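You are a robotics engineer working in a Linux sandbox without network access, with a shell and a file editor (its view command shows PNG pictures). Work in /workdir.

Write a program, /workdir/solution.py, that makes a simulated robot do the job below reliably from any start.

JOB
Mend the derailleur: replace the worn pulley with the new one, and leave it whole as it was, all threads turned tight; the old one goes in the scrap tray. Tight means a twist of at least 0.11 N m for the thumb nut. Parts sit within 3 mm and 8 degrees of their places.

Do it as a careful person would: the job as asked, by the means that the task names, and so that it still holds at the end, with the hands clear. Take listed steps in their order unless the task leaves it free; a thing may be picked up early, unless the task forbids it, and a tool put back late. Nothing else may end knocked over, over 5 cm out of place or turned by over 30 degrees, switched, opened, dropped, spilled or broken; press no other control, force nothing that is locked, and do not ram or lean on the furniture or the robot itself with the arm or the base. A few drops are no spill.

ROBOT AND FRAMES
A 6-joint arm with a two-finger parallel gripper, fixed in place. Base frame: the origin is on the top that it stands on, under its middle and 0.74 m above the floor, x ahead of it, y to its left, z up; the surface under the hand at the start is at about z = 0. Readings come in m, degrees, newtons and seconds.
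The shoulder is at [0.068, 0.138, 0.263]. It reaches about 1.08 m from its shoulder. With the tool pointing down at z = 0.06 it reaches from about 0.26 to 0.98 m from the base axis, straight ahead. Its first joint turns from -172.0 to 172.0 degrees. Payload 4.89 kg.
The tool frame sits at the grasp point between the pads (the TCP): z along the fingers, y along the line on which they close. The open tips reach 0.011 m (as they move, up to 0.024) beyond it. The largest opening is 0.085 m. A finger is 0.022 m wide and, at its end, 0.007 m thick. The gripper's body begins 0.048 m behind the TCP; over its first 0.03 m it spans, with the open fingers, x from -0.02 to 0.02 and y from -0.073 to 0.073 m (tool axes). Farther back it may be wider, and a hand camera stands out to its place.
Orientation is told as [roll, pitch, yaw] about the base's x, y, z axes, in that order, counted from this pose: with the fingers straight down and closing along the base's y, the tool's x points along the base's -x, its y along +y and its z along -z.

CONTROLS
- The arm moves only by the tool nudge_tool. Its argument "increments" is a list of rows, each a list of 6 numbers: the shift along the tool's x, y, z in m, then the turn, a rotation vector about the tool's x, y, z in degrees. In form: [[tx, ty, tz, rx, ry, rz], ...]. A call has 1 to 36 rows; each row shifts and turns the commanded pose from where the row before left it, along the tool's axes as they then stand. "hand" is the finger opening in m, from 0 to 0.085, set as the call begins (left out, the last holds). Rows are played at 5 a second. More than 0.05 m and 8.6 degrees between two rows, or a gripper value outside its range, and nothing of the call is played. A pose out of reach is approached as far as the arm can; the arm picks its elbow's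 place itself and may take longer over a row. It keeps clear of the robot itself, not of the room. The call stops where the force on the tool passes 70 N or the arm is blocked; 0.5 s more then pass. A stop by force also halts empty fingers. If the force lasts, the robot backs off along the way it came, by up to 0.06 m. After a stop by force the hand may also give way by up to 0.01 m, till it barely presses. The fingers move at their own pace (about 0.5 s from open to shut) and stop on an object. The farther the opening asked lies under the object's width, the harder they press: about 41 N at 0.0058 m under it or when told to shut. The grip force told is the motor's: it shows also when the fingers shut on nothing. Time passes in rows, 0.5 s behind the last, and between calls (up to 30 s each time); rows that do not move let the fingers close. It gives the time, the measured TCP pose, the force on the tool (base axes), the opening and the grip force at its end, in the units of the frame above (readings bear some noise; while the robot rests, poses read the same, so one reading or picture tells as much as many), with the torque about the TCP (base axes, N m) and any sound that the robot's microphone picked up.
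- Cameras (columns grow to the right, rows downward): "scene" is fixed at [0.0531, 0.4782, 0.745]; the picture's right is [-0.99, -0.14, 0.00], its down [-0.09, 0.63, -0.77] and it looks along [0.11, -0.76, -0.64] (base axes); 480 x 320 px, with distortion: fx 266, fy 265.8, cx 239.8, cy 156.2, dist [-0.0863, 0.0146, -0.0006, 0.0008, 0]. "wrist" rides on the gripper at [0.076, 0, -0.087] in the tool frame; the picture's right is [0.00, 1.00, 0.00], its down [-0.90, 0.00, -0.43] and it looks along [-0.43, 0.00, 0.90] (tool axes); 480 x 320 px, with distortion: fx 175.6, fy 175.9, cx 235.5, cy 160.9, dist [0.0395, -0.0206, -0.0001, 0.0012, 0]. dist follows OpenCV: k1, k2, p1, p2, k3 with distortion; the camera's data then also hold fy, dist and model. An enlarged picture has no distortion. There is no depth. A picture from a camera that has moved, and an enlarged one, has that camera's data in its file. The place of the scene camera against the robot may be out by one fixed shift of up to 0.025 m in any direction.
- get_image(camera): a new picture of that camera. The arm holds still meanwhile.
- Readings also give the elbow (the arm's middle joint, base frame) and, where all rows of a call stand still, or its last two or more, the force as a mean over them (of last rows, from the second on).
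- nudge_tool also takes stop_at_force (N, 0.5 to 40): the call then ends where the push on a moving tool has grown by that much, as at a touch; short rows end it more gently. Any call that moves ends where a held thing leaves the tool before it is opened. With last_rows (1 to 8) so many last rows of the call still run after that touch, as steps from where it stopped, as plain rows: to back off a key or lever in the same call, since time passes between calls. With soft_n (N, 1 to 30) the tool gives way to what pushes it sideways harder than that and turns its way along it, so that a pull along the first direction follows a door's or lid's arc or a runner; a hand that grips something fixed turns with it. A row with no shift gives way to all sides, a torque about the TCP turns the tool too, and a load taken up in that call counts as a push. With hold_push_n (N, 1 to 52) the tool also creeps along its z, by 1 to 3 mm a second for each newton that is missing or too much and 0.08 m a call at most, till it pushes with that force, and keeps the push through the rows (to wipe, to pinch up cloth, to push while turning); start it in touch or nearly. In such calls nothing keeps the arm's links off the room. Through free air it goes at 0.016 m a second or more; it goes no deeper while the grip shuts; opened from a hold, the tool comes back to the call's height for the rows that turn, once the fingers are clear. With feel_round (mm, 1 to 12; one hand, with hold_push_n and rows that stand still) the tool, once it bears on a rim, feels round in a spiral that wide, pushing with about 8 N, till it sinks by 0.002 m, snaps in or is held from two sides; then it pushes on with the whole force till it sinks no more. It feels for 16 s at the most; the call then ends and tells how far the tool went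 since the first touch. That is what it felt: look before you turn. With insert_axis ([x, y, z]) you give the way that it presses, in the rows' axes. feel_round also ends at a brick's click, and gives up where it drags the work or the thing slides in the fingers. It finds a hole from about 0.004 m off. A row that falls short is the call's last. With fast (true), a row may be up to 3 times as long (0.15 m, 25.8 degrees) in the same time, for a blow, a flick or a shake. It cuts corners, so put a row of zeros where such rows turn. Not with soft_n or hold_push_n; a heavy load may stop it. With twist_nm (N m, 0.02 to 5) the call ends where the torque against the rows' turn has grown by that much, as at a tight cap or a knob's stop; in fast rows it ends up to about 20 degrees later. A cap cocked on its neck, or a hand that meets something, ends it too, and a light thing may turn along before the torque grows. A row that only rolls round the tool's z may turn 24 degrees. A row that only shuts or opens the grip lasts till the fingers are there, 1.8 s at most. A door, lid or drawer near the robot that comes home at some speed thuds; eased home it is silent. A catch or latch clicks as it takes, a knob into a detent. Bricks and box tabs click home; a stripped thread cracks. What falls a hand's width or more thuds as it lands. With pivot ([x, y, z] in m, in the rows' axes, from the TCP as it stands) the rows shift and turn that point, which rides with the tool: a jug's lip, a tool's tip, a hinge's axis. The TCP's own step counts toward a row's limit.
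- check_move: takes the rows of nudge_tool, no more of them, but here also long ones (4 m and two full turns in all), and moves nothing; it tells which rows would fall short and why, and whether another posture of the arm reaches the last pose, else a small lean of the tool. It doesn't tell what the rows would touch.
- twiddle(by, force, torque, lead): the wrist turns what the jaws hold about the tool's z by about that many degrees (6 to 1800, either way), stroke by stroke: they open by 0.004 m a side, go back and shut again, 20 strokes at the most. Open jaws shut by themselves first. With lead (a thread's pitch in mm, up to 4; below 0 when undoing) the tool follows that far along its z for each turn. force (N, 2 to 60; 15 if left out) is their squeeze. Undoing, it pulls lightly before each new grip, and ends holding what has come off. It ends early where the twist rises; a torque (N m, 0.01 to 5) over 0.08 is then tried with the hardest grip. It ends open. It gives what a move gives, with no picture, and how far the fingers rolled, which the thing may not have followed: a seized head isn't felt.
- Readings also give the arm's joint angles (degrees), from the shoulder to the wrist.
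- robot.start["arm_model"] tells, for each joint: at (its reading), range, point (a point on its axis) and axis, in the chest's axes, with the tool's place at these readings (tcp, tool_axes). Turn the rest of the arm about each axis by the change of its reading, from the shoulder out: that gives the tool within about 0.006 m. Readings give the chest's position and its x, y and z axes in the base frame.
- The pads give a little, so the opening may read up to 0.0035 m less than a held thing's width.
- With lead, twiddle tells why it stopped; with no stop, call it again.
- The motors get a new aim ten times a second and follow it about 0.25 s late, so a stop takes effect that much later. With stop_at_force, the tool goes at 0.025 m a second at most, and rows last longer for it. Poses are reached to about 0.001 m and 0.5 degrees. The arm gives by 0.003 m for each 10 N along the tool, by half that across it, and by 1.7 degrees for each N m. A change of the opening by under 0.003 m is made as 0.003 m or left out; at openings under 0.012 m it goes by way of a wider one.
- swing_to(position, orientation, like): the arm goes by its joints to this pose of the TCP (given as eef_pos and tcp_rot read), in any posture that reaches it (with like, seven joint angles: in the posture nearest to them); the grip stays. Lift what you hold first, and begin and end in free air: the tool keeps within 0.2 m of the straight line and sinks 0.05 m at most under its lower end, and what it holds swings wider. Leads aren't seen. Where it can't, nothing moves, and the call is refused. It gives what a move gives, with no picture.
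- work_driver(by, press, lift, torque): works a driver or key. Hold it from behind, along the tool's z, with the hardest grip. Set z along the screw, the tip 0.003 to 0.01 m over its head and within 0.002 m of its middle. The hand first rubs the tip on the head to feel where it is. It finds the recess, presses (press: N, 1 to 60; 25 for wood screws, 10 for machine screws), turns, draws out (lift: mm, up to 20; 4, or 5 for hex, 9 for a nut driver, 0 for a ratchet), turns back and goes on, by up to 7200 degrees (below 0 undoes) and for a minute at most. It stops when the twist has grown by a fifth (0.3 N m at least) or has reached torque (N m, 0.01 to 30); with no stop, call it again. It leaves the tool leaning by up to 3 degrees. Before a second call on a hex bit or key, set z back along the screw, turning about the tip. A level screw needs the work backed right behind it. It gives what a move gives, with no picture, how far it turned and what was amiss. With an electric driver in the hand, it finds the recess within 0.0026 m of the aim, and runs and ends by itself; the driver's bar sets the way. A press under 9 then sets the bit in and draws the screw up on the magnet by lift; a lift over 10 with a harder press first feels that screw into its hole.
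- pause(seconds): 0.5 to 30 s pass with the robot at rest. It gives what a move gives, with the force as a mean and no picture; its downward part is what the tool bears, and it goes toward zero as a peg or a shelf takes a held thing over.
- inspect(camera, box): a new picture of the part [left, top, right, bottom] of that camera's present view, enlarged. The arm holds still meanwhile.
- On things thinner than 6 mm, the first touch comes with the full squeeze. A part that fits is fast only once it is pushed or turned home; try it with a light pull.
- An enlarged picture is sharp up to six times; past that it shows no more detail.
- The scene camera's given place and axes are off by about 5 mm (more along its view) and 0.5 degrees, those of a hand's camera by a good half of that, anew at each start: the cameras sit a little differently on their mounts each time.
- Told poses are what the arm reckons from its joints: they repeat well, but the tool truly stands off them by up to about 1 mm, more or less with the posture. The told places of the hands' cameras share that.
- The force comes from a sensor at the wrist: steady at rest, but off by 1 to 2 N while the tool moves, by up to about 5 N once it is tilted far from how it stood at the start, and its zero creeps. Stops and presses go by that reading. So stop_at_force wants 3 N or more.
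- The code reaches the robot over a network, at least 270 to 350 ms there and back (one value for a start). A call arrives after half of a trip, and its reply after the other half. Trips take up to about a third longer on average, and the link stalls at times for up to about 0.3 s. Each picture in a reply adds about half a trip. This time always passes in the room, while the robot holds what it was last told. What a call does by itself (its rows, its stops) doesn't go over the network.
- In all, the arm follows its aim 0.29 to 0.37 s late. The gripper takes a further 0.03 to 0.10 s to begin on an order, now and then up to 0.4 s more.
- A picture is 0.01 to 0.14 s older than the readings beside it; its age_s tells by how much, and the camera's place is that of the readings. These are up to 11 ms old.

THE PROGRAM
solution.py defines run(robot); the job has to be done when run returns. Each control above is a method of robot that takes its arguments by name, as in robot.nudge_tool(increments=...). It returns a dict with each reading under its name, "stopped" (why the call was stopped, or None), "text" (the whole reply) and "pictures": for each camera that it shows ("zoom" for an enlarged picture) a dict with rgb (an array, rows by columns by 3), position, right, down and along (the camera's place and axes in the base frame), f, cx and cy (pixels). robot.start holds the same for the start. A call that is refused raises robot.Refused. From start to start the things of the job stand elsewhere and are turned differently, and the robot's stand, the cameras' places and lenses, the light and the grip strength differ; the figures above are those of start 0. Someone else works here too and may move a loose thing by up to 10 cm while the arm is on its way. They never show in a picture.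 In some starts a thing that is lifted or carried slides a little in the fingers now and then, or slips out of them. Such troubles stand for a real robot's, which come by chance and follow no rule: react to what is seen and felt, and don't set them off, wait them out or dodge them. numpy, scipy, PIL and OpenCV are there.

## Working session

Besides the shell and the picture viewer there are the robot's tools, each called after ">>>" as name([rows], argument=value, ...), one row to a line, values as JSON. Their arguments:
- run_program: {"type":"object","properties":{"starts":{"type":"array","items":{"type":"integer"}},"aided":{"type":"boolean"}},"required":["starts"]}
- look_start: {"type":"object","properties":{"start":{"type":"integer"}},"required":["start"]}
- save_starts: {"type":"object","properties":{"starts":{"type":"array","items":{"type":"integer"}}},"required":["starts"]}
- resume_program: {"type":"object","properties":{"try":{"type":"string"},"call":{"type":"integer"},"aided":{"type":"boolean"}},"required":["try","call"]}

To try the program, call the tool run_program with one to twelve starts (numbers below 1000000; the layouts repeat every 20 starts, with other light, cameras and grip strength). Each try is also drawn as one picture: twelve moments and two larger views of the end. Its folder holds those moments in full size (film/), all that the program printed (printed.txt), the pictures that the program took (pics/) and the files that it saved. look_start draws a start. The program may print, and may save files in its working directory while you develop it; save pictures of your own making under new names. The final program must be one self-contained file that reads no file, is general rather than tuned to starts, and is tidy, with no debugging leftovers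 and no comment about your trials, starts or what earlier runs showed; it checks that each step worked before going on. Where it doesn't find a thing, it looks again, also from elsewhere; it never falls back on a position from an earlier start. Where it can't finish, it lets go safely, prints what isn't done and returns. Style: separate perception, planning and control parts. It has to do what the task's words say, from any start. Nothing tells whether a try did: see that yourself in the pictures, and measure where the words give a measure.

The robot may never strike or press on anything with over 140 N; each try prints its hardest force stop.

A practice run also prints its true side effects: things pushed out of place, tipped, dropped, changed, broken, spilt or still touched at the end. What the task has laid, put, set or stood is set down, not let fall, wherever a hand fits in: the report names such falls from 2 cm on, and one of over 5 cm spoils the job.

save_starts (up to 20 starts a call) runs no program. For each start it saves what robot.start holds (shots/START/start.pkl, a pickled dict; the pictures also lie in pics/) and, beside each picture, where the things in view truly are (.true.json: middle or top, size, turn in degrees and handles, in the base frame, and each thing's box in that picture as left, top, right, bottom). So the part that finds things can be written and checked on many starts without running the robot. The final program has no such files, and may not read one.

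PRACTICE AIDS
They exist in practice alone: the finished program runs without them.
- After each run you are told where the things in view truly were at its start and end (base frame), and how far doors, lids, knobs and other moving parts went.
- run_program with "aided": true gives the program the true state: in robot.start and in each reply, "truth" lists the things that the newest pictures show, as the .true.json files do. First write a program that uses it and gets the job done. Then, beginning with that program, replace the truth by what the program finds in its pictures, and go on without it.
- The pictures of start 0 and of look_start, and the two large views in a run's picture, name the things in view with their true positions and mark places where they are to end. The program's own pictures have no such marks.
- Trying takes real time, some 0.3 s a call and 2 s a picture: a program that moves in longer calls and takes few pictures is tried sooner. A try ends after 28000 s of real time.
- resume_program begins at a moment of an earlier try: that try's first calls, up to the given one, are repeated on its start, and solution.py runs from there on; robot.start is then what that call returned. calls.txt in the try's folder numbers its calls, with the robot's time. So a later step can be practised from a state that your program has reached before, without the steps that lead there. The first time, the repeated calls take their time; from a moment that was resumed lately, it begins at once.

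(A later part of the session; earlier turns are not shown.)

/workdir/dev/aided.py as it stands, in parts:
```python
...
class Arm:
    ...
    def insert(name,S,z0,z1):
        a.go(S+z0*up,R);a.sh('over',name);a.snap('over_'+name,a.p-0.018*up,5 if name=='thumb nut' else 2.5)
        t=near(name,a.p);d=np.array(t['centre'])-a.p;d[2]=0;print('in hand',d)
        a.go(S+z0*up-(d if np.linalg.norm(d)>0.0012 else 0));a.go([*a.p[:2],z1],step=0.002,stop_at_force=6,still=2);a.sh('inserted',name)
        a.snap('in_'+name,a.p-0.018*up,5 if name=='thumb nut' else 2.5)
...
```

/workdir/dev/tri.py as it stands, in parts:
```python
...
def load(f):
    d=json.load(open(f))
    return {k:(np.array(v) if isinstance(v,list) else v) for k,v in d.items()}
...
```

>>> run_program(starts=[107,112,113,101,104,116], aided=true)

```text
start 107: the program ran to its end; ended at 743 s after 410 calls; force stops 0; side effects: none; picture: runs/011_start107/film.png
truly, at the start (base frame, m): upper pulley middle [0.421, -0.407, 0.038], turned 135.0 degrees; new pulley middle [0.528, -0.642, 0.005], turned 152.0 degrees; cage plate middle [0.445, -0.431, 0.049], turned 135.0 degrees; thumb nut middle [0.47, -0.455, 0.052], turned 135.0 degrees; thumb nut middle [0.421, -0.407, 0.052], turned 135.0 degrees; worn pulley middle [0.47, -0.455, 0.038], turned 135.0 degrees; scrap tray top [0.672, -0.629, 0.004], turned 135.0 degrees; leaflet middle [0.306, -0.64, 0.133], turned 135.0 degrees
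truly, at the end (base frame, m): upper pulley middle [0.422, -0.407, 0.038], turned 135.0 degrees; new pulley middle [0.47, -0.456, 0.038], turned 153.0 degrees; cage plate middle [0.445, -0.431, 0.049], turned 135.0 degrees; thumb nut middle [0.47, -0.455, 0.052], turned -177.0 degrees; thumb nut middle [0.421, -0.407, 0.052], turned -151.0 degrees; worn pulley middle [0.671, -0.63, 0.009], turned 45.0 degrees; scrap tray top [0.672, -0.629, 0.004], turned 135.0 degrees; leaflet middle [0.306, -0.64, 0.133], turned 135.0 degrees; scrap tray middle [0.672, -0.629, 0.014], turned 135.0 degrees
F [1.7, 1.1, 0.5] w 0.006 43.0 stopped in row 14: the force on the tool changed by as much  [([0.445, -0.431, 0.049], 135.0, 0)] 
left 442.2 [0.4455, -0.4312, 0.1003] [0.2, 0.0, -45.0] F [0.6, 1.2, -0.1] w 0.02 0.0  [([0.445, -0.431, 0.049], 135.0, 0)] 
at 449.0 [0.5571, -0.4037, 0.0258] [-0.1, 0.2, -45.0] F [0.7, 1.1, 0.8] w 0.0341 0.0  [([0.501, -0.347, 0.006], 167.0, 0), ([0.558, -0.404, 0.006], 170.0, 0)] 
gripped 450.6 [0.5571, -0.4037, 0.0258] [-0.1, 0.2, -45.0] F [0.7, 1.04, 0.86] w 0.0216 34.2  [([0.501, -0.347, 0.006], 167.0, 0), ([0.557, -0.405, 0.006], 170.0, 0)] 
lifted 452.9 [0.5573, -0.4037, 0.095] [-0.1, 0.1, -45.0] F [0.7, 1.0, -0.1] w 0.0216 35.3  [([0.501, -0.347, 0.006], 167.0, 0), ([0.557, -0.405, 0.075], 170.0, 0)] 
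over 454.8 [0.4198, -0.4069, 0.0899] [0.1, 0.3, -9.0] F [0.9, 1.5, -0.2] w 0.0216 34.3  [([0.501, -0.347, 0.006], 167.0, 0), ([0.42, -0.407, 0.07], -154.0, 0)] 
in hand [ 4.13892935e-05 -1.19900490e-05  0.00000000e+00]
inserted 459.3 [0.4211, -0.407, 0.0775] [0.2, 0.3, -9.1] F [1.1, 1.1, 1.1] w 0.0216 34.8 stopped in row 9: the force on the tool changed by as much a [([0.501, -0.347, 0.006], 167.0, 0), ([0.421, -0.407, 0.057], -154.0, 0)] 
29 [-0.15, 0.03, 0.12]
tight 588.6 [0.4216, -0.4063, 0.0737] [0.1, 0.1, -80.9] F [4.6, 3.0, -0.2] w 0.0216 34.4  [([0.501, -0.347, 0.006], 167.0, 0), ([0.421, -0.407, 0.052], -151.0, 0)] 
at 598.4 [0.5001, -0.347, 0.0248] [-0.6, -0.1, -44.7] F [0.9, 1.0, 0.4] w 0.0343 0.1  [([0.501, -0.347, 0.006], 167.0, 0), ([0.421, -0.407, 0.052], -151.0, 0)] 
gripped 600.5 [0.5001, -0.3471, 0.025] [-0.6, -0.1, -44.7] F [0.89, 0.72, 0.46] w 0.0216 26.7  [([0.5, -0.348, 0.006], 167.0, 0), ([0.421, -0.407, 0.052], -151.0, 0)] 
lifted 602.8 [0.5002, -0.3462, 0.0944] [-0.6, -0.1, -44.7] F [1.0, 1.0, -0.2] w 0.0216 27.2  [([0.5, -0.347, 0.075], 167.0, 0), ([0.421, -0.407, 0.052], -151.0, 0)] 
over 604.8 [0.4682, -0.4551, 0.0899] [-0.5, 0.0, -9.0] F [0.5, 1.1, -0.3] w 0.0216 27.2  [([0.468, -0.456, 0.071], -157.0, 0), ([0.421, -0.407, 0.052], -151.0, 0)] 
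in hand [-0.00101752 -0.00097997  0.        ]
inserted 609.2 [0.4695, -0.4547, 0.0767] [-0.5, 0.0, -9.1] F [0.8, 0.6, 1.4] w 0.0216 26.7 stopped in row 9: the force on the tool changed by as much a [([0.47, -0.455, 0.057], -157.0, 0), ([0.421, -0.407, 0.052], -151.0, 0)] 
30 [-0.23, 0.01, 0.2]
tight 738.2 [0.4698, -0.4539, 0.0726] [-0.5, -0.4, -80.6] F [0.2, 0.4, 0.7] w 0.0216 35.7  [([0.47, -0.455, 0.052], -177.0, 0), ([0.421, -0.407, 0.052], -151.0, 0)]

start 112: the program ran to its end; ended at 700 s after 404 calls; force stops 0; side effects: none; picture: runs/011_start112/film.png
truly, at the start (base frame, m): upper pulley middle [0.19, 0.586, 0.038], turned -90.0 degrees; new pulley middle [0.154, 0.76, 0.005], turned 4.0 degrees; cage plate middle [0.19, 0.62, 0.049], turned -90.0 degrees; thumb nut middle [0.19, 0.654, 0.052], turned -90.0 degrees; thumb nut middle [0.19, 0.586, 0.052], turned -90.0 degrees; worn pulley middle [0.19, 0.654, 0.038], turned -90.0 degrees; scrap tray top [0.264, 0.769, 0.004], turned 91.0 degrees; scrap tray middle [0.264, 0.769, 0.014], turned 91.0 degrees; leaflet middle [0.49, 0.569, 0.133], turned -85.0 degrees
truly, at the end (base frame, m): upper pulley middle [0.19, 0.586, 0.038], turned -90.0 degrees; new pulley middle [0.19, 0.654, 0.038], turned 4.0 degrees; cage plate middle [0.19, 0.62, 0.049], turned -90.0 degrees; thumb nut middle [0.19, 0.654, 0.052], turned -9.0 degrees; thumb nut middle [0.19, 0.586, 0.052], turned -83.0 degrees; worn pulley middle [0.262, 0.77, 0.009], turned -179.0 degrees; scrap tray top [0.264, 0.769, 0.004], turned 91.0 degrees; scrap tray middle [0.264, 0.769, 0.014], turned 91.0 degrees; leaflet middle [0.49, 0.569, 0.133], turned -85.0 degrees
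34803e-06  0.00000000e+00]
inserted 415.2 [0.1904, 0.6205, 0.071] [0.1, 0.0, 89.7] F [1.2, 0.0, 0.8] w 0.006 31.7 stopped in row 13: the force on the tool changed by as much  [([0.19, 0.62, 0.049], -90.0, 0)] 
left 418.3 [0.1898, 0.6204, 0.1] [0.1, 0.0, 89.7] F [0.4, 0.2, -0.6] w 0.02 0.1  [([0.19, 0.62, 0.049], -90.0, 0)] 
at 425.1 [0.0891, 0.6798, 0.0261] [0.1, 0.0, 90.1] F [1.0, 0.4, 0.4] w 0.034 0.1  [([0.089, 0.6, 0.006], -55.0, 0), ([0.09, 0.68, 0.006], -126.0, 0)] 
gripped 426.6 [0.089, 0.6798, 0.0261] [0.1, 0.0, 90.1] F [0.83, 0.66, 0.42] w 0.0215 19.3  [([0.089, 0.6, 0.006], -55.0, 0), ([0.089, 0.68, 0.006], -126.0, 0)] 
lifted 428.9 [0.0889, 0.679, 0.0952] [0.1, 0.0, 90.1] F [1.0, -0.1, -0.6] w 0.0215 19.7  [([0.089, 0.6, 0.006], -55.0, 0), ([0.089, 0.679, 0.075], -126.0, 0)] 
over 430.9 [0.1898, 0.5857, 0.0905] [-0.1, 0.2, 126.1] F [0.6, 1.1, -0.1] w 0.0215 19.4  [([0.089, 0.6, 0.006], -55.0, 0), ([0.189, 0.586, 0.071], -90.0, 0)] 
in hand [-0.00103894 -0.00097447  0.        ]
inserted 435.1 [0.1902, 0.5863, 0.0772] [0.0, 0.3, 126.1] F [0.7, -0.1, 0.7] w 0.0215 19.0 stopped in row 9: the force on the tool changed by as much a [([0.089, 0.6, 0.006], -55.0, 0), ([0.19, 0.586, 0.057], -90.0, 0)] 
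29 [-0.05, 0.15, 0.17]
tight 558.4 [0.1906, 0.5865, 0.0729] [-0.1, 0.0, 54.5] F [1.4, 0.3, 0.1] w 0.0215 19.1  [([0.089, 0.6, 0.006], -55.0, 0), ([0.19, 0.586, 0.052], -83.0, 0)] 
at 567.4 [0.0893, 0.6004, 0.0258] [-0.3, -0.2, 90.2] F [1.2, 0.9, -0.2] w 0.0348 0.0  [([0.089, 0.6, 0.006], -55.0, 0), ([0.19, 0.586, 0.052], -83.0, 0)] 
gripped 568.9 [0.0892, 0.6003, 0.0259] [-0.3, -0.2, 90.2] F [1.15, 0.83, -0.06] w 0.0215 19.0  [([0.089, 0.6, 0.006], -55.0, 0), ([0.19, 0.586, 0.052], -83.0, 0)] 
lifted 571.1 [0.0893, 0.6002, 0.0949] [-0.3, -0.2, 90.2] F [0.9, 0.5, -0.5] w 0.0215 19.3  [([0.089, 0.6, 0.075], -55.0, 0), ([0.19, 0.586, 0.052], -83.0, 0)] 
over 573.1 [0.1909, 0.6552, 0.0899] [-0.3, 0.2, 126.2] F [0.1, 0.7, 0.2] w 0.0215 19.5  [([0.191, 0.655, 0.07], -19.0, 1), ([0.19, 0.586, 0.052], -83.0, 0)] 
in hand [ 1.02370884e-03 -4.01939322e-05  0.00000000e+00]
inserted 577.4 [0.19, 0.6543, 0.0772] [-0.3, 0.2, 126.2] F [1.5, 0.1, 0.7] w 0.0215 19.5 stopped in row 9: the force on the tool changed by as much a [([0.19, 0.654, 0.057], -19.0, 0), ([0.19, 0.586, 0.052], -83.0, 0)] 
29 [-0.07, 0.18, 0.15]
tight 695.2 [0.1905, 0.6543, 0.0735] [-0.2, -0.1, 54.4] F [1.6, 0.6, 1.0] w 0.0215 19.5  [([0.19, 0.654, 0.052], -9.0, 0), ([0.19, 0.586, 0.052], -83.0, 0)]

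start 113: the program ran to its end; ended at 927 s after 566 calls; force stops 0; side effects: none; picture: runs/011_start113/film.png
truly, at the start (base frame, m): upper pulley middle [0.139, -0.266, 0.038], turned 135.0 degrees; new pulley middle [0.26, -0.335, 0.005], turned 119.0 degrees; cage plate middle [0.163, -0.29, 0.049], turned 135.0 degrees; thumb nut middle [0.187, -0.314, 0.052], turned 135.0 degrees; thumb nut middle [0.139, -0.266, 0.052], turned 135.0 degrees; worn pulley middle [0.187, -0.314, 0.038], turned 135.0 degrees; scrap tray top [0.389, -0.488, 0.004], turned 135.0 degrees; leaflet middle [0.002, -0.421, 0.133], turned 134.0 degrees
truly, at the end (base frame, m): upper pulley middle [0.139, -0.266, 0.038], turned 135.0 degrees; new pulley middle [0.26, -0.335, 0.005], turned 119.0 degrees; cage plate middle [0.163, -0.29, 0.049], turned 135.0 degrees; thumb nut middle [0.187, -0.314, 0.052], turned 136.0 degrees; thumb nut middle [0.139, -0.266, 0.052], turned 135.0 degrees; worn pulley middle [0.187, -0.314, 0.038], turned 135.0 degrees; scrap tray top [0.389, -0.488, 0.004], turned 135.0 degrees; leaflet middle [0.002, -0.421, 0.133], turned 134.0 degrees; scrap tray middle [0.389, -0.488, 0.014], turned 135.0 degrees
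.187, -0.314, 0.052], 136.0, 0), ([0.139, -0.266, 0.052], 135.0, 0)] 
gripped 701.5 [0.1377, -0.2838, 0.0993] [0.1, 0.0, -41.6] F [-0.22, 0.41, 0.96] w 0.016 0.1  [([0.187, -0.314, 0.052], 136.0, 0), ([0.139, -0.266, 0.052], 135.0, 0)] 
lifted 703.7 [0.1377, -0.2833, 0.1684] [0.1, 0.0, -41.6] F [-0.1, 0.6, -0.2] w 0.016 0.1  [([0.187, -0.314, 0.052], 136.0, 0), ([0.139, -0.266, 0.052], 135.0, 0)] 
LOST thumb nut
at 710.6 [0.1376, -0.284, 0.0993] [0.1, 0.0, -41.6] F [0.8, 0.1, 0.8] w 0.0339 0.0  [([0.187, -0.314, 0.052], 136.0, 0), ([0.139, -0.266, 0.052], 135.0, 0)] 
gripped 712.1 [0.1376, -0.2838, 0.0992] [0.1, 0.0, -41.6] F [0.64, 0.0, 1.02] w 0.016 0.1  [([0.187, -0.314, 0.052], 136.0, 0), ([0.139, -0.266, 0.052], 135.0, 0)] 
lifted 714.4 [0.138, -0.2836, 0.1683] [0.1, -0.1, -41.6] F [-0.2, 0.2, -0.5] w 0.016 0.0  [([0.187, -0.314, 0.052], 136.0, 0), ([0.139, -0.266, 0.052], 135.0, 0)] 
LOST thumb nut
at 721.3 [0.1377, -0.2835, 0.0994] [0.1, 0.0, -41.5] F [0.2, 0.2, 0.6] w 0.0339 0.1  [([0.187, -0.314, 0.052], 136.0, 0), ([0.139, -0.266, 0.052], 135.0, 0)] 
gripped 722.9 [0.1378, -0.2834, 0.0993] [0.1, 0.0, -41.6] F [0.21, 0.33, 0.55] w 0.016 0.1  [([0.187, -0.314, 0.052], 136.0, 0), ([0.139, -0.266, 0.052], 135.0, 0)] 
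lifted 725.1 [0.1377, -0.2833, 0.1684] [0.1, -0.1, -41.5] F [0.5, -0.2, -0.5] w 0.016 0.1  [([0.187, -0.314, 0.052], 136.0, 0), ([0.139, -0.266, 0.052], 135.0, 0)] 
LOST thumb nut
at 731.4 [0.1376, -0.2838, 0.0996] [0.1, 0.0, -41.5] F [0.5, 0.4, 0.5] w 0.0339 0.0  [([0.187, -0.314, 0.052], 136.0, 0), ([0.139, -0.266, 0.052], 135.0, 0)] 
gripped 733.0 [0.1377, -0.2837, 0.0995] [0.1, 0.0, -41.5] F [0.6, 0.17, 0.54] w 0.016 0.1  [([0.187, -0.314, 0.052], 136.0, 0), ([0.139, -0.266, 0.052], 135.0, 0)] 
lifted 735.2 [0.1378, -0.2836, 0.1686] [0.1, -0.1, -41.5] F [-0.3, 0.7, 0.0] w 0.016 0.0  [([0.187, -0.314, 0.052], 136.0, 0), ([0.139, -0.266, 0.052], 135.0, 0)] 
LOST thumb nut
over 737.7 [0.1884, -0.3289, 0.1628] [0.1, -0.2, -5.5] F [-1.1, 0.2, -0.1] w 0.016 0.1  [([0.187, -0.314, 0.052], 136.0, 0), ([0.139, -0.266, 0.052], 135.0, 0)] 
in hand [-5.61806342e-05  4.85853826e-05  0.00000000e+00]
inserted 742.9 [0.1887, -0.3287, 0.1411] [0.0, -0.3, -5.6] F [0.12, -0.09, 0.28] w 0.016 0.2  [([0.187, -0.314, 0.052], 136.0, 0), ([0.139, -0.266, 0.052], 135.0, 0)] 
44 [0.03, 0.01, -0.01]
tight 922.2 [0.1885, -0.3288, 0.1369] [0.2, -0.2, -5.5] F [0.3, -0.3, 0.5] w 0.0288 0.1  [([0.187, -0.314, 0.052], 136.0, 0), ([0.139, -0.266, 0.052], 135.0, 0)]

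start 101: the program ran to its end; ended at 758 s after 432 calls; force stops 0; side effects: none; picture: runs/011_start101/film.png
truly, at the start (base frame, m): upper pulley middle [0.386, -0.09, 0.038], turned 180.0 degrees; new pulley middle [0.659, -0.185, 0.005], turned 94.0 degrees; cage plate middle [0.42, -0.09, 0.049], turned 180.0 degrees; thumb nut middle [0.454, -0.09, 0.052], turned 180.0 degrees; thumb nut middle [0.386, -0.09, 0.052], turned 180.0 degrees; worn pulley middle [0.454, -0.09, 0.038], turned 180.0 degrees; scrap tray top [0.599, -0.063, 0.004], turned 144.0 degrees; leaflet middle [0.325, -0.33, 0.133], turned -171.0 degrees
truly, at the end (base frame, m): upper pulley middle [0.386, -0.09, 0.038], turned 180.0 degrees; new pulley middle [0.454, -0.09, 0.038], turned 94.0 degrees; cage plate middle [0.554, 0.023, 0.006], turned -141.0 degrees; thumb nut middle [0.454, -0.09, 0.052], turned -101.0 degrees; thumb nut middle [0.386, -0.09, 0.052], turned -174.0 degrees; worn pulley middle [0.598, -0.062, 0.009], turned -126.0 degrees; scrap tray top [0.599, -0.063, 0.004], turned 144.0 degrees; scrap tray middle [0.599, -0.063, 0.014], turned 144.0 degrees; leaflet middle [0.325, -0.33, 0.133], turned -171.0 degrees
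  0.1129961 0.       ]
inserted 452.1 [0.2868, -0.2031, 0.0663] [-0.3, 0.0, 0.0] F [-0.26, -0.08, 0.87] w 0.0 34.6  [([0.554, 0.023, 0.006], -141.0, 0)] 
left 455.3 [0.2867, -0.2024, 0.1005] [-0.3, 0.0, 0.0] F [-0.1, -0.5, 0.3] w 0.0201 0.1  [([0.554, 0.023, 0.006], -141.0, 0)] 
at 462.9 [0.4808, 0.0103, 0.0255] [-0.2, -0.1, 0.0] F [0.2, -0.3, 0.6] w 0.034 0.0  [([0.399, 0.01, 0.006], -144.0, 0), ([0.48, 0.01, 0.006], 146.0, 0)] 
gripped 465.1 [0.4808, 0.0103, 0.0256] [-0.2, -0.1, 0.0] F [-0.12, -0.27, 0.72] w 0.0218 25.9  [([0.399, 0.01, 0.006], -144.0, 0), ([0.48, 0.01, 0.006], 146.0, 0)] 
lifted 467.4 [0.4802, 0.0102, 0.0948] [-0.2, -0.1, 0.0] F [0.1, 0.2, -0.6] w 0.0218 25.9  [([0.399, 0.01, 0.006], -144.0, 0), ([0.479, 0.011, 0.075], 146.0, 0)] 
over 469.3 [0.3857, -0.0899, 0.09] [0.0, 0.0, 36.0] F [-0.1, 0.4, -0.4] w 0.0218 26.2  [([0.399, 0.01, 0.006], -144.0, 0), ([0.385, -0.09, 0.071], -178.0, 0)] 
in hand [ 2.72804801e-05 -2.24838271e-05  0.00000000e+00]
inserted 473.7 [0.3869, -0.0901, 0.0769] [0.0, 0.0, 35.9] F [0.1, -0.4, 1.3] w 0.0218 26.1 stopped in row 9: the force on the tool changed by as much a [([0.399, 0.01, 0.006], -144.0, 0), ([0.386, -0.09, 0.057], -178.0, 0)] 
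29 [-0.02, -0.12, 0.17]
tight 603.1 [0.3865, -0.0904, 0.0728] [-0.4, -0.1, -35.7] F [-1.0, -0.6, 0.4] w 0.0218 26.7  [([0.399, 0.01, 0.006], -144.0, 0), ([0.386, -0.09, 0.052], -174.0, 0)] 
at 612.5 [0.398, 0.0105, 0.0256] [-0.1, -0.1, 0.2] F [-1.0, 0.1, 0.9] w 0.0347 0.0  [([0.399, 0.01, 0.006], -144.0, 0), ([0.386, -0.09, 0.052], -174.0, 0)] 
gripped 614.6 [0.3988, 0.0104, 0.0257] [-0.2, -0.1, 0.2] F [-0.77, -0.12, 1.05] w 0.0218 26.1  [([0.4, 0.011, 0.006], -144.0, 0), ([0.386, -0.09, 0.052], -174.0, 0)] 
lifted 616.9 [0.3981, 0.0104, 0.0954] [-0.1, -0.1, 0.2] F [0.0, -0.1, 0.0] w 0.0218 26.1  [([0.4, 0.011, 0.076], -144.0, 0), ([0.386, -0.09, 0.052], -174.0, 0)] 
over 618.9 [0.4537, -0.0899, 0.0905] [-0.2, -0.2, 35.9] F [-0.5, 0.0, 0.3] w 0.0218 25.2  [([0.455, -0.089, 0.071], -109.0, 0), ([0.386, -0.09, 0.052], -174.0, 0)] 
in hand [0.00097932 0.00099037 0.        ]
inserted 623.2 [0.4528, -0.091, 0.0771] [-0.2, -0.2, 35.9] F [0.2, -0.1, 1.2] w 0.0218 25.7 stopped in row 9: the force on the tool changed by as much a [([0.454, -0.09, 0.057], -109.0, 0), ([0.386, -0.09, 0.052], -174.0, 0)] 
29 [0.07, -0.1, 0.19]
tight 752.7 [0.4522, -0.089, 0.0732] [0.4, -0.2, -35.5] F [1.6, 5.4, 0.5] w 0.0218 28.8  [([0.454, -0.09, 0.052], -101.0, 0), ([0.386, -0.09, 0.052], -174.0, 0)]

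start 104: the simulator could not run this start; take another

start 116: the program ran to its end; ended at 811 s after 449 calls; force stops 0; side effects: none; picture: runs/011_start116/film.png
truly, at the start (base frame, m): upper pulley middle [0.386, -0.19, 0.038], turned 180.0 degrees; new pulley middle [0.611, -0.284, 0.005], turned 6.0 degrees; cage plate middle [0.42, -0.19, 0.049], turned 180.0 degrees; thumb nut middle [0.454, -0.19, 0.052], turned 180.0 degrees; thumb nut middle [0.386, -0.19, 0.052], turned 180.0 degrees; worn pulley middle [0.454, -0.19, 0.038], turned 180.0 degrees; scrap tray top [0.675, -0.168, 0.004], turned 9.0 degrees; scrap tray middle [0.675, -0.168, 0.014], turned 9.0 degrees; leaflet middle [0.497, -0.479, 0.133], turned 171.0 degrees
truly, at the end (base frame, m): upper pulley middle [0.386, -0.19, 0.038], turned 180.0 degrees; new pulley middle [0.454, -0.19, 0.038], turned 0.0 degrees; cage plate middle [0.421, -0.19, 0.049], turned -180.0 degrees; thumb nut middle [0.454, -0.19, 0.055], turned 12.0 degrees; thumb nut middle [0.386, -0.19, 0.052], turned 82.0 degrees; worn pulley middle [0.675, -0.168, 0.009], turned 99.0 degrees; scrap tray top [0.675, -0.168, 0.004], turned 9.0 degrees; scrap tray middle [0.675, -0.168, 0.014], turned 9.0 degrees; leaflet middle [0.497, -0.479, 0.133], turned 171.0 degrees
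-0.2] w 0.006 38.3 stopped in row 14: the force on the tool changed by as much  [([0.421, -0.19, 0.049], -180.0, 0)] 
left 436.0 [0.4194, -0.1902, 0.0998] [0.0, 0.2, 0.2] F [-0.3, -0.3, -0.3] w 0.0201 0.0  [([0.421, -0.19, 0.049], -180.0, 0)] 
at 442.8 [0.4797, -0.0896, 0.026] [0.0, -0.3, -0.3] F [-0.9, 0.4, 0.6] w 0.034 0.0  [([0.4, -0.089, 0.006], -144.0, 0), ([0.48, -0.09, 0.006], -148.0, 0)] 
gripped 445.0 [0.4797, -0.0896, 0.0261] [0.0, -0.3, -0.3] F [-0.66, 0.19, 0.63] w 0.0216 24.4  [([0.4, -0.089, 0.006], -144.0, 0), ([0.48, -0.089, 0.006], -148.0, 0)] 
lifted 447.5 [0.4793, -0.0894, 0.0952] [0.0, -0.3, -0.3] F [-0.4, 0.4, -1.5] w 0.0216 24.0  [([0.4, -0.089, 0.006], -144.0, 0), ([0.48, -0.089, 0.075], -148.0, 0)] 
over 449.6 [0.3848, -0.1896, 0.0898] [0.0, -0.2, 36.1] F [-0.2, 0.5, -0.8] w 0.0216 24.4  [([0.4, -0.089, 0.006], -144.0, 0), ([0.385, -0.189, 0.067], -111.0, 0)] 
in hand [-0.00098954  0.00104125  0.        ]
inserted 453.7 [0.3861, -0.1906, 0.0799] [0.2, -0.2, 36.1] F [-0.6, 0.4, 0.9] w 0.0216 24.6 stopped in row 7: the force on the tool changed by as much a [([0.4, -0.089, 0.006], -144.0, 0), ([0.386, -0.19, 0.057], -111.0, 0)] 
32 [-0.03, -0.09, 0.19]
tight 597.4 [0.3866, -0.1907, 0.0755] [0.1, 0.0, -35.9] F [-0.9, 0.0, -0.3] w 0.0216 23.8  [([0.4, -0.089, 0.006], -144.0, 0), ([0.386, -0.19, 0.052], 82.0, 0)] 
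at 606.8 [0.4007, -0.0892, 0.0258] [0.1, -0.1, -0.4] F [0.3, 0.4, -0.3] w 0.0325 0.0  [([0.4, -0.089, 0.006], -144.0, 0), ([0.386, -0.19, 0.052], 82.0, 0)] 
gripped 608.4 [0.4008, -0.0893, 0.026] [0.0, -0.1, -0.4] F [-0.19, 0.45, 0.24] w 0.0216 31.0  [([0.4, -0.089, 0.006], -144.0, 0), ([0.386, -0.19, 0.052], 82.0, 0)] 
lifted 610.7 [0.4006, -0.0891, 0.0955] [0.0, -0.1, -0.4] F [-0.5, 0.2, -1.0] w 0.0216 30.6  [([0.399, -0.089, 0.075], -144.0, 0), ([0.386, -0.19, 0.052], 82.0, 0)] 
over 613.4 [0.4533, -0.189, 0.0884] [0.8, 0.0, 36.1] F [-0.4, 0.7, 0.1] w 0.016 0.0 stopped in row 5: the held thing left the tool; the commande [([0.454, -0.19, 0.057], -106.0, 0), ([0.386, -0.19, 0.052], 82.0, 0)] 
in hand [ 0.0007 -0.001   0.    ]
inserted 616.8 [0.4534, -0.1889, 0.0881] [0.7, 0.0, 36.1] F [-0.6, 0.5, 0.4] w 0.016 0.1 stopped in row 4: the force on the tool changed by as much a [([0.454, -0.19, 0.057], -106.0, 0), ([0.386, -0.19, 0.052], 82.0, 0)] 
44 [-0.05, -0.07, -0.02]
tight 804.8 [0.4537, -0.1898, 0.0856] [0.4, -0.4, 54.3] F [-0.5, 0.5, -0.4] w 0.0292 0.0  [([0.454, -0.19, 0.055], 12.0, 0), ([0.386, -0.19, 0.052], 82.0, 0)]
```

```bash
cd /workdir; cat > dev/events.py <<'EOF'
import sys,pickle,numpy as np
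from scipy.spatial.transform import Rotation as Rot
for r in sys.argv[1:]:
    print('==',r)
    T=pickle.load(open(r+'/trace.pkl','rb'));prev=None
    for i,l in enumerate(T):
        R=Rot.from_euler('xyz',l['tcp_rot'],degrees=True).as_matrix()@np.diag([-1.,1,-1])
        cur=None
        if l['gripper_force']>8 and l['width']>0.003:
            c=[(np.linalg.norm(np.array(x['centre'])-l['eef_pos']+[0,0,0.018]),x) for x in l['truth'] if 'centre' in x and x['name']!='scrap tray']
            if c:
                d,x=min(c,key=lambda q:q[0])
                if d<0.02: cur=(x['name'],R.T@(np.array(x['centre'])-l['eef_pos'])*1000,x['tilt'],x['yaw']-l['tcp_rot'][2])
        if cur and prev and cur[0]==prev[0] and (np.linalg.norm(cur[1]-prev[1])>1.7 or abs(cur[2]-prev[2])>1):
            print(i,l['time_s'],'slide',cur[0],prev[1].round(1),cur[1].round(1),prev[2],cur[2],l['eef_pos'],T[i-1]['eef_pos'])
        extra=[k for k in l if k not in T[0] and k not in('mean force',"joints allow a turn about the tool's z of")]
        if (l['stopped'] and 'by as much' not in l['stopped']) or extra:
            print(i,l['time_s'],l['stopped'],{k:l[k] for k in extra},T[i-1]['eef_pos'],l['eef_pos'],prev,[(x['name'],x['centre'],x['yaw'],x['tilt']) for x in T[min(i+1,len(T)-1)]['truth'] if prev and x['name']==prev[0]])
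        prev=cur
EOF
python3 dev/events.py runs/011_start{107,112,101,116} | cut -c1-420; grep -h MOVED runs/011*/printed.txt | cut -c1-200;  python3 dev/events.py runs/011_start113 | head -4| cut -c1-300; python3 -c "
import pickle
T=pickle.load(open('runs/011_start113/trace.pkl','rb'))
for l in T[:16]: print(l['eef_pos'],l['tcp_rot'],l['joint angles'],l['stopped'],l['text'].split('\n')[-1][:200] if 'chest' not in l['text'].split('\n')[-1] else '')
"
```

```text
== runs/011_start107
87 188.9 stopped in row 6: the force on the tool changed by as much as was asked; the commanded pose now lies on the row's line, as far along as the tool got {'stopped in row 6': "the force on the tool changed by as much as was asked; the commanded pose now lies on the row's line, as far along as the tool got"} [0.5009, -0.3463, 0.0377] [0.5011, -0.3461, 0.0262] ('thumb nut', array([-0.56494408, -0.46137838, 20.69922
161 338.9 stopped in row 7: the force on the tool changed by as much as was asked; the commanded pose now lies on the row's line, as far along as the tool got {'stopped in row 7': "the force on the tool changed by as much as was asked; the commanded pose now lies on the row's line, as far along as the tool got"} [0.5584, -0.4029, 0.0383] [0.5584, -0.4029, 0.0258] ('thumb nut', array([ 0.28299097, -0.21183122, 20.3011
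173 363.0 slide cage plate [-0.3 -0.6 22.6] [-1.  -0.1 22.6] 2 0 [0.6144, -0.4593, 0.0286] [0.6142, -0.4595, 0.0406]
173 363.0 stopped in row 7: the force on the tool changed by as much as was asked; the commanded pose now lies on the row's line, as far along as the tool got {'stopped in row 7': "the force on the tool changed by as much as was asked; the commanded pose now lies on the row's line, as far along as the tool got"} [0.6142, -0.4595, 0.0406] [0.6144, -0.4593, 0.0286] ('cage plate', array([-0.29101946, -0.57385739, 22.597
181 383.8 slide worn pulley [-0.5 -1.1 17.3] [-0.8  0.6 17.2] 1 0 [0.6711, -0.6289, 0.1002] [0.5395, -0.5259, 0.1453]
184 389.5 stopped in row 6: the force on the tool changed by as much as was asked; the commanded pose now lies on the row's line, as far along as the tool got {'stopped in row 6': "the force on the tool changed by as much as was asked; the commanded pose now lies on the row's line, as far along as the tool got"} [0.6718, -0.6293, 0.0374] [0.6713, -0.6291, 0.0256] ('worn pulley', array([-1.70366249,  0.58488095, 17.40
195 416.3 stopped in row 19: the force on the tool changed by as much as was asked; the commanded pose now lies on the row's line, as far along as the tool got {'stopped in row 19': "the force on the tool changed by as much as was asked; the commanded pose now lies on the row's line, as far along as the tool got"} [0.4693, -0.455, 0.0858] [0.4699, -0.4554, 0.0554] ('new pulley', array([ 0.21213203, -0.24319856, 17.79
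205 439.1 stopped in row 14: the force on the tool changed by as much as was asked; the commanded pose now lies on the row's line, as far along as the tool got {'stopped in row 14': "the force on the tool changed by as much as was asked; the commanded pose now lies on the row's line, as far along as the tool got"} [0.4454, -0.4314, 0.0925] [0.4457, -0.4313, 0.0718] ('cage plate', array([ 0.56568542, -0.04101522, 23.4
215 459.3 stopped in row 9: the force on the tool changed by as much as was asked; the commanded pose now lies on the row's line, as far along as the tool got {'stopped in row 9': "the force on the tool changed by as much as was asked; the commanded pose now lies on the row's line, as far along as the tool got"} [0.4203, -0.407, 0.0899] [0.4211, -0.407, 0.0775] ('thumb nut', array([-0.79537587,  0.07598524, 19.896271
284 609.2 stopped in row 9: the force on the tool changed by as much as was asked; the commanded pose now lies on the row's line, as far along as the tool got {'stopped in row 9': "the force on the tool changed by as much as was asked; the commanded pose now lies on the row's line, as far along as the tool got"} [0.4695, -0.4542, 0.0897] [0.4695, -0.4547, 0.0767] ('thumb nut', array([-0.62023336, -0.54763873, 18.7054
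== runs/011_start112
87 177.8 stopped in row 6: the force on the tool changed by as much as was asked; the commanded pose now lies on the row's line, as far along as the tool got {'stopped in row 6': "the force on the tool changed by as much as was asked; the commanded pose now lies on the row's line, as far along as the tool got"} [0.0896, 0.5994, 0.0376] [0.0898, 0.5998, 0.0263] ('thumb nut', array([-0.56404532,  0.56404355, 20.6020316
157 315.2 stopped in row 6: the force on the tool changed by as much as was asked; the commanded pose now lies on the row's line, as far along as the tool got {'stopped in row 6': "the force on the tool changed by as much as was asked; the commanded pose now lies on the row's line, as far along as the tool got"} [0.0899, 0.6802, 0.0377] [0.0899, 0.6801, 0.0268] ('thumb nut', array([ 0.09143797, -0.13647839, 20.700555
169 339.2 stopped in row 6: the force on the tool changed by as much as was asked; the commanded pose now lies on the row's line, as far along as the tool got {'stopped in row 6': "the force on the tool changed by as much as was asked; the commanded pose now lies on the row's line, as far along as the tool got"} [0.0209, 0.5995, 0.0403] [0.0209, 0.5998, 0.0296] ('cage plate', array([-3.78168958e-01,  2.28841727e-02, 
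180 367.1 stopped in row 6: the force on the tool changed by as much as was asked; the commanded pose now lies on the row's line, as far along as the tool got {'stopped in row 6': "the force on the tool changed by as much as was asked; the commanded pose now lies on the row's line, as far along as the tool got"} [0.2622, 0.7694, 0.0354] [0.2628, 0.7697, 0.0256] ('worn pulley', array([ 1.17883261, -0.31963311, 16.4032
191 392.9 stopped in row 18: the force on the tool changed by as much as was asked; the commanded pose now lies on the row's line, as far along as the tool got {'stopped in row 18': "the force on the tool changed by as much as was asked; the commanded pose now lies on the row's line, as far along as the tool got"} [0.1904, 0.6539, 0.0851] [0.1902, 0.6536, 0.0558] ('new pulley', array([-1.10138956,  0.39615785, 18.1  
201 415.2 stopped in row 13: the force on the tool changed by as much as was asked; the commanded pose now lies on the row's line, as far along as the tool got {'stopped in row 13': "the force on the tool changed by as much as was asked; the commanded pose now lies on the row's line, as far along as the tool got"} [0.19, 0.6203, 0.0915] [0.1904, 0.6205, 0.071] ('cage plate', array([ 0.29999589, -0.04084067, 22.499962
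211 435.1 stopped in row 9: the force on the tool changed by as much as was asked; the commanded pose now lies on the row's line, as far along as the tool got {'stopped in row 9': "the force on the tool changed by as much as was asked; the commanded pose now lies on the row's line, as far along as the tool got"} [0.1903, 0.5866, 0.0903] [0.1902, 0.5863, 0.0772] ('thumb nut', array([ 0.20174073,  0.59591478, 20.301334
280 577.4 stopped in row 9: the force on the tool changed by as much as was asked; the commanded pose now lies on the row's line, as far along as the tool got {'stopped in row 9': "the force on the tool changed by as much as was asked; the commanded pose now lies on the row's line, as far along as the tool got"} [0.1904, 0.6548, 0.0901] [0.19, 0.6543, 0.0772] ('thumb nut', array([ 0.34054877,  0.89979189, 20.09687541
== runs/011_start101
87 180.3 stopped in row 7: the force on the tool changed by as much as was asked; the commanded pose now lies on the row's line, as far along as the tool got {'stopped in row 7': "the force on the tool changed by as much as was asked; the commanded pose now lies on the row's line, as far along as the tool got"} [0.3994, 0.0102, 0.0377] [0.3999, 0.0103, 0.026] ('thumb nut', array([ 0.40139565,  0.83542773, 20.69857343
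157 323.2 stopped in row 6: the force on the tool changed by as much as was asked; the commanded pose now lies on the row's line, as far along as the tool got {'stopped in row 6': "the force on the tool changed by as much as was asked; the commanded pose now lies on the row's line, as far along as the tool got"} [0.4803, 0.0099, 0.0377] [0.4801, 0.0099, 0.026] ('thumb nut', array([ 0.33612784,  0.1       , 20.6994448
168 344.5 slide cage plate [-0.2 -0.1 23.4] [ 0.4  0.5 21.7] 0 7 [0.561, 0.0097, 0.0547] [0.5598, 0.0101, 0.0944]
169 346.4 slide cage plate [ 0.4  0.5 21.7] [ 0.9  0.2 22.1] 7 5 [0.5606, 0.0098, 0.0551] [0.561, 0.0097, 0.0547]
169 346.4 stopped in row 3: the force on the tool changed by as much as was asked; the commanded pose now lies on the row's line, as far along as the tool got {'stopped in row 3': "the force on the tool changed by as much as was asked; the commanded pose now lies on the row's line, as far along as the tool got"} [0.561, 0.0097, 0.0547] [0.5606, 0.0098, 0.0551] ('cage plate', array([ 0.4165845 ,  0.52717939, 21.691669
180 372.5 stopped in row 5: the force on the tool changed by as much as was asked; the commanded pose now lies on the row's line, as far along as the tool got {'stopped in row 5': "the force on the tool changed by as much as was asked; the commanded pose now lies on the row's line, as far along as the tool got"} [0.5984, -0.063, 0.0351] [0.5983, -0.063, 0.0266] ('worn pulley', array([-0.66501979,  0.70145003, 17.1065
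191 398.6 stopped in row 18: the force on the tool changed by as much as was asked; the commanded pose now lies on the row's line, as far along as the tool got {'stopped in row 18': "the force on the tool changed by as much as was asked; the commanded pose now lies on the row's line, as far along as the tool got"} [0.4541, -0.0897, 0.085] [0.4539, -0.0897, 0.0548] ('new pulley', array([ 0.04065832, -0.3       , 17.00
196 409.2 stopped in row 8: the force on the tool changed by as much as was asked; the commanded pose now lies on the row's line, as far along as the tool got {'stopped in row 8': "the force on the tool changed by as much as was asked; the commanded pose now lies on the row's line, as far along as the tool got"} [0.554, 0.0187, 0.0635] [0.5538, 0.0186, 0.0366] None []
201 419.3 stopped in row 8: the force on the tool changed by as much as was asked; the commanded pose now lies on the row's line, as far along as the tool got {'stopped in row 8': "the force on the tool changed by as much as was asked; the commanded pose now lies on the row's line, as far along as the tool got"} [0.5542, 0.0206, 0.0635] [0.5537, 0.0205, 0.0366] None []
206 429.4 stopped in row 8: the force on the tool changed by as much as was asked; the commanded pose now lies on the row's line, as far along as the tool got {'stopped in row 8': "the force on the tool changed by as much as was asked; the commanded pose now lies on the row's line, as far along as the tool got"} [0.5544, 0.02, 0.0633] [0.554, 0.0199, 0.0365] None []
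211 439.6 stopped in row 8: the force on the tool changed by as much as was asked; the commanded pose now lies on the row's line, as far along as the tool got {'stopped in row 8': "the force on the tool changed by as much as was asked; the commanded pose now lies on the row's line, as far along as the tool got"} [0.5542, 0.0209, 0.0635] [0.5539, 0.021, 0.0367] None []
226 473.7 stopped in row 9: the force on the tool changed by as much as was asked; the commanded pose now lies on the row's line, as far along as the tool got {'stopped in row 9': "the force on the tool changed by as much as was asked; the commanded pose now lies on the row's line, as far along as the tool got"} [0.3866, -0.0898, 0.0898] [0.3869, -0.0901, 0.0769] ('thumb nut', array([ 0.60329946,  0.18981509, 19.8   
295 623.2 stopped in row 9: the force on the tool changed by as much as was asked; the commanded pose now lies on the row's line, as far along as the tool got {'stopped in row 9': "the force on the tool changed by as much as was asked; the commanded pose now lies on the row's line, as far along as the tool got"} [0.4525, -0.0908, 0.0903] [0.4528, -0.091, 0.0771] ('thumb nut', array([-2.19864549,  0.65336226, 20.30564
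== runs/011_start116
87 178.4 stopped in row 7: the force on the tool changed by as much as was asked; the commanded pose now lies on the row's line, as far along as the tool got {'stopped in row 7': "the force on the tool changed by as much as was asked; the commanded pose now lies on the row's line, as far along as the tool got"} [0.3993, -0.0896, 0.038] [0.3993, -0.0894, 0.0264] ('thumb nut', array([ 0.26194729,  0.60156256, 20.000487
161 327.5 stopped in row 6: the force on the tool changed by as much as was asked; the commanded pose now lies on the row's line, as far along as the tool got {'stopped in row 6': "the force on the tool changed by as much as was asked; the commanded pose now lies on the row's line, as far along as the tool got"} [0.4797, -0.0906, 0.0375] [0.4803, -0.0906, 0.0258] ('thumb nut', array([-0.26317266,  0.52895896, 20.5024
173 352.0 stopped in row 6: the force on the tool changed by as much as was asked; the commanded pose now lies on the row's line, as far along as the tool got {'stopped in row 6': "the force on the tool changed by as much as was asked; the commanded pose now lies on the row's line, as far along as the tool got"} [0.5604, -0.0902, 0.0408] [0.5603, -0.0908, 0.0291] ('cage plate', array([ 0.40034846,  0.2788872 , 22.799
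184 378.6 stopped in row 6: the force on the tool changed by as much as was asked; the commanded pose now lies on the row's line, as far along as the tool got {'stopped in row 6': "the force on the tool changed by as much as was asked; the commanded pose now lies on the row's line, as far along as the tool got"} [0.6747, -0.1672, 0.0367] [0.6748, -0.1675, 0.0262] ('worn pulley', array([-0.80648488,  0.16969769, 17.70
197 410.9 stopped in row 18: the force on the tool changed by as much as was asked; the commanded pose now lies on the row's line, as far along as the tool got {'stopped in row 18': "the force on the tool changed by as much as was asked; the commanded pose now lies on the row's line, as far along as the tool got"} [0.453, -0.1901, 0.0856] [0.4535, -0.1905, 0.0549] ('new pulley', array([-0.03019418,  0.06928074, 17.60
207 432.7 stopped in row 14: the force on the tool changed by as much as was asked; the commanded pose now lies on the row's line, as far along as the tool got {'stopped in row 14': "the force on the tool changed by as much as was asked; the commanded pose now lies on the row's line, as far along as the tool got"} [0.4196, -0.1901, 0.0917] [0.4199, -0.1905, 0.0714] ('cage plate', array([-1.47956979,  0.09511248, 22.6
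215 449.6 slide thumb nut [-0.6  0.4 20.2] [-0.4  0.4 22.8] 0 0 [0.3848, -0.1896, 0.0898] [0.4793, -0.0894, 0.0952]
217 453.7 stopped in row 7: the force on the tool changed by as much as was asked; the commanded pose now lies on the row's line, as far along as the tool got {'stopped in row 7': "the force on the tool changed by as much as was asked; the commanded pose now lies on the row's line, as far along as the tool got"} [0.3868, -0.1906, 0.0898] [0.3861, -0.1906, 0.0799] ('thumb nut', array([-0.4355258 ,  0.32715772, 22.8022
290 613.4 stopped in row 5: the held thing left the tool; the commanded pose is now the measured one {'stopped in row 5': 'the held thing left the tool; the commanded pose is now the measured one'} [0.4006, -0.0891, 0.0955] [0.4533, -0.189, 0.0884] ('thumb nut', array([ 1.63643593,  0.08882755, 20.4971751 ]), 0, -143.6) [('thumb nut', [0.454, -0.19, 0.057], -106.0, 0), ('thumb nut', [0.386, -0.19, 0.052], 82.0, 0)]
292 616.8 stopped in row 4: the force on the tool changed by as much as was asked; the commanded pose now lies on the row's line, as far along as the tool got {'stopped in row 4': "the force on the tool changed by as much as was asked; the commanded pose now lies on the row's line, as far along as the tool got"} [0.4532, -0.1888, 0.0902] [0.4534, -0.1889, 0.0881] None []
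321 681.7 stopped in row 4: the held thing left the tool; the commanded pose is now the measured one {'stopped in row 4': 'the held thing left the tool; the commanded pose is now the measured one'} [0.4529, -0.1889, 0.0839] [0.4534, -0.189, 0.086] None []
MOVED new pulley [ 0.611 -0.284  0.005] {'name': 'new pulley', 'centre': [0.676, -0.26, 0.005], 'size': [0.049, 0.048, 0.01], 'yaw': 8.0, 'tilt': 0, 'foot_top_z': [0.0, 0.01]}
== runs/011_start113
11 26.3 None {'out of reach, approached as far as the arm can': "row 15 (row 15: the arm would meet the robot's body; short by 0.0 m and 6.0 degrees)"} [0.1389, -0.2654, 0.1002] [0.1384, -0.2658, 0.1005] None []
17 37.2 stopped in row 5: the force on the tool changed by as much as was asked; the commanded pose now lies on the row's line, as far along as the tool got {'stopped in row 5': "the force on the tool changed by as much as was asked; the commanded pose now lies on the row's line, as far along as the
77 161.2 None {'out of reach, approached as far as the arm can': "row 4 (row 4: the arm would meet the robot's body; short by 0.014 m and 3.0 degrees)"} [0.1816, -0.3178, 0.0951] [0.2148, -0.2176, 0.0952] None []
[-0.0168, -0.6154, 0.3502] [-0.1, 0.0, 0.0] [-109.6, 16.6, 0.0, 85.0, 101.6, 90.0, -109.6] None 
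[0.1975, -0.254, 0.3302] [-0.1, 0.1, -45.0] [-89.1, -33.3, 0.0, 130.0, 96.8, 90.1, -44.1] None 
[0.1837, -0.2684, 0.1702] [0.3, 0.2, -44.9] [-92.2, -18.4, 0.0, 148.7, 129.8, 90.0, -47.3] None 
[0.1838, -0.2682, 0.1702] [0.2, 0.1, -44.9] [-92.2, -18.6, 0.0, 148.8, 130.0, 90.0, -47.3] None 
[0.187, -0.3135, 0.1] [0.3, 0.3, -44.9] [-91.3, 3.4, 0.0, 148.1, 151.1, 90.0, -46.3] None 
[0.187, -0.3135, 0.0999] [0.2, 0.1, -44.9] [-91.3, 3.4, 0.0, 148.3, 151.4, 90.0, -46.4] None 
[0.1391, -0.265, 0.1001] [0.2, -0.1, -44.9] [-102.5, -6.5, 0.0, 157.5, 150.9, 89.8, -57.6] None 
[0.1389, -0.2655, 0.0999] [0.1, 0.2, -135.0] [-102.5, -6.3, 0.0, 157.4, 151.0, 89.8, 32.5] None 
[0.1871, -0.3137, 0.1] [-0.1, 0.2, -134.9] [-91.3, 3.4, 0.0, 148.2, 151.4, 90.0, 43.6] None 
[0.1869, -0.3136, 0.1001] [0.1, 0.2, -134.9] [-91.5, 3.3, 0.0, 148.4, 151.6, 89.8, 43.4] None 
[0.1389, -0.2654, 0.1002] [0.3, 0.2, -134.9] [-102.7, -6.5, 0.0, 157.6, 151.1, 89.6, 32.2] None 
[0.1384, -0.2658, 0.1005] [0.2, 0.1, -21.0] [-102.4, -6.3, 0.0, 157.2, 150.7, 90.1, -81.3] None 
[0.1815, -0.3182, 0.1001] [0.3, 0.3, -21.1] [-92.1, 3.7, 0.0, 147.7, 151.0, 90.2, -71.0] None 
[0.1813, -0.3182, 0.1003] [0.2, 0.1, -21.1] [-92.3, 3.6, 0.0, 147.8, 151.2, 90.0, -71.1] None 
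[0.1392, -0.2652, 0.1004] [0.1, -0.1, -21.1] [-102.5, -6.5, 0.0, 157.5, 150.8, 89.9, -81.3] None 
[0.1605, -0.2924, 0.1203] [0.3, 0.0, -51.0] [-96.9, -5.8, 0.0, 151.3, 145.3, 89.8, -45.9] None 
```

```bash
cd /workdir; cat > dev/rect.py <<'EOF'
import pickle,numpy as np,cv2
def load(r): return pickle.load(open('runs/'+r+'/log.pkl','rb'))
def proj(pic,P):
    d=P-pic['position'];z=d@pic['along']
    return np.stack([pic['f']*(d@pic['right'])/z+pic['cx'],pic['f']*(d@pic['down'])/z+pic['cy']],-1)
def rect(pic,c,half,res):
    g=np.arange(-half,half+1e-9,res);X,Y=np.meshgrid(g,-g)
    P=np.stack([X+c[0],Y+c[1],0*X+c[2]],-1);uv=proj(pic,P).astype(np.float32)
    return cv2.remap(pic['rgb'],uv[...,0],uv[...,1],cv2.INTER_CUBIC)
EOF
python3 - <<'EOF'
import sys;sys.path.insert(0,'dev')
from rect import *
import json
L=load('010_start9')
def get(t,k=0): return [e for e in L if e['tag']==t][k]
def ld(f):
    d=json.load(open(f+'.json'));d={k:(np.array(v) if isinstance(v,list) else v) for k,v in d.items()};d['rgb']=cv2.imread(f+'.png')[...,::-1].copy();return d
def grid(im,half,step):
    im=np.clip(im.astype(float)*1.5,0,255).astype(np.uint8).copy();n=im.shape[0]
    for g in np.arange(-half//step*step,half+1e-9,step):
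        x=int(round((g+half)/(2*half)*(n-1)));cv2.line(im,(x,n//2-4),(x,n//2+4),(0,255,255),1);cv2.line(im,(n//2-4,x),(n//2+4,x),(0,255,255),1)
    return im
a=grid(rect(ld('runs/002_start9/pics/019_zoom'),[0.4045,-0.0905,0.058],0.015,0.00005),0.015,0.005)
b=grid(rect(ld('runs/002_start9/pics/029_zoom'),[0.4285,0.0015,0.006],0.03,0.0001),0.03,0.005)
c=grid(rect(get('worn_on')['pic'],[0.4045,-0.0905,0.039],0.03,0.0001),0.03,0.005)
e=get('left_cage plate');d=grid(rect(e['pic'],[0.351,0.0795,0.003],0.05,0.05/300),0.05,0.005)
e=get('left_worn pulley');f=grid(rect(e['pic'],[0.575,-0.099,0.028],0.09,0.0003),0.09,0.01)
e=get('bare_wide');g=grid(rect(e['pic'],[0.36,-0.11,0.04],0.12,0.0004),0.12,0.01)
cv2.imwrite('pics/m1.png',np.vstack([np.hstack([a,b,c]),np.hstack([d,f,g])])[...,::-1])
EOF
```

```text
(no output)
```

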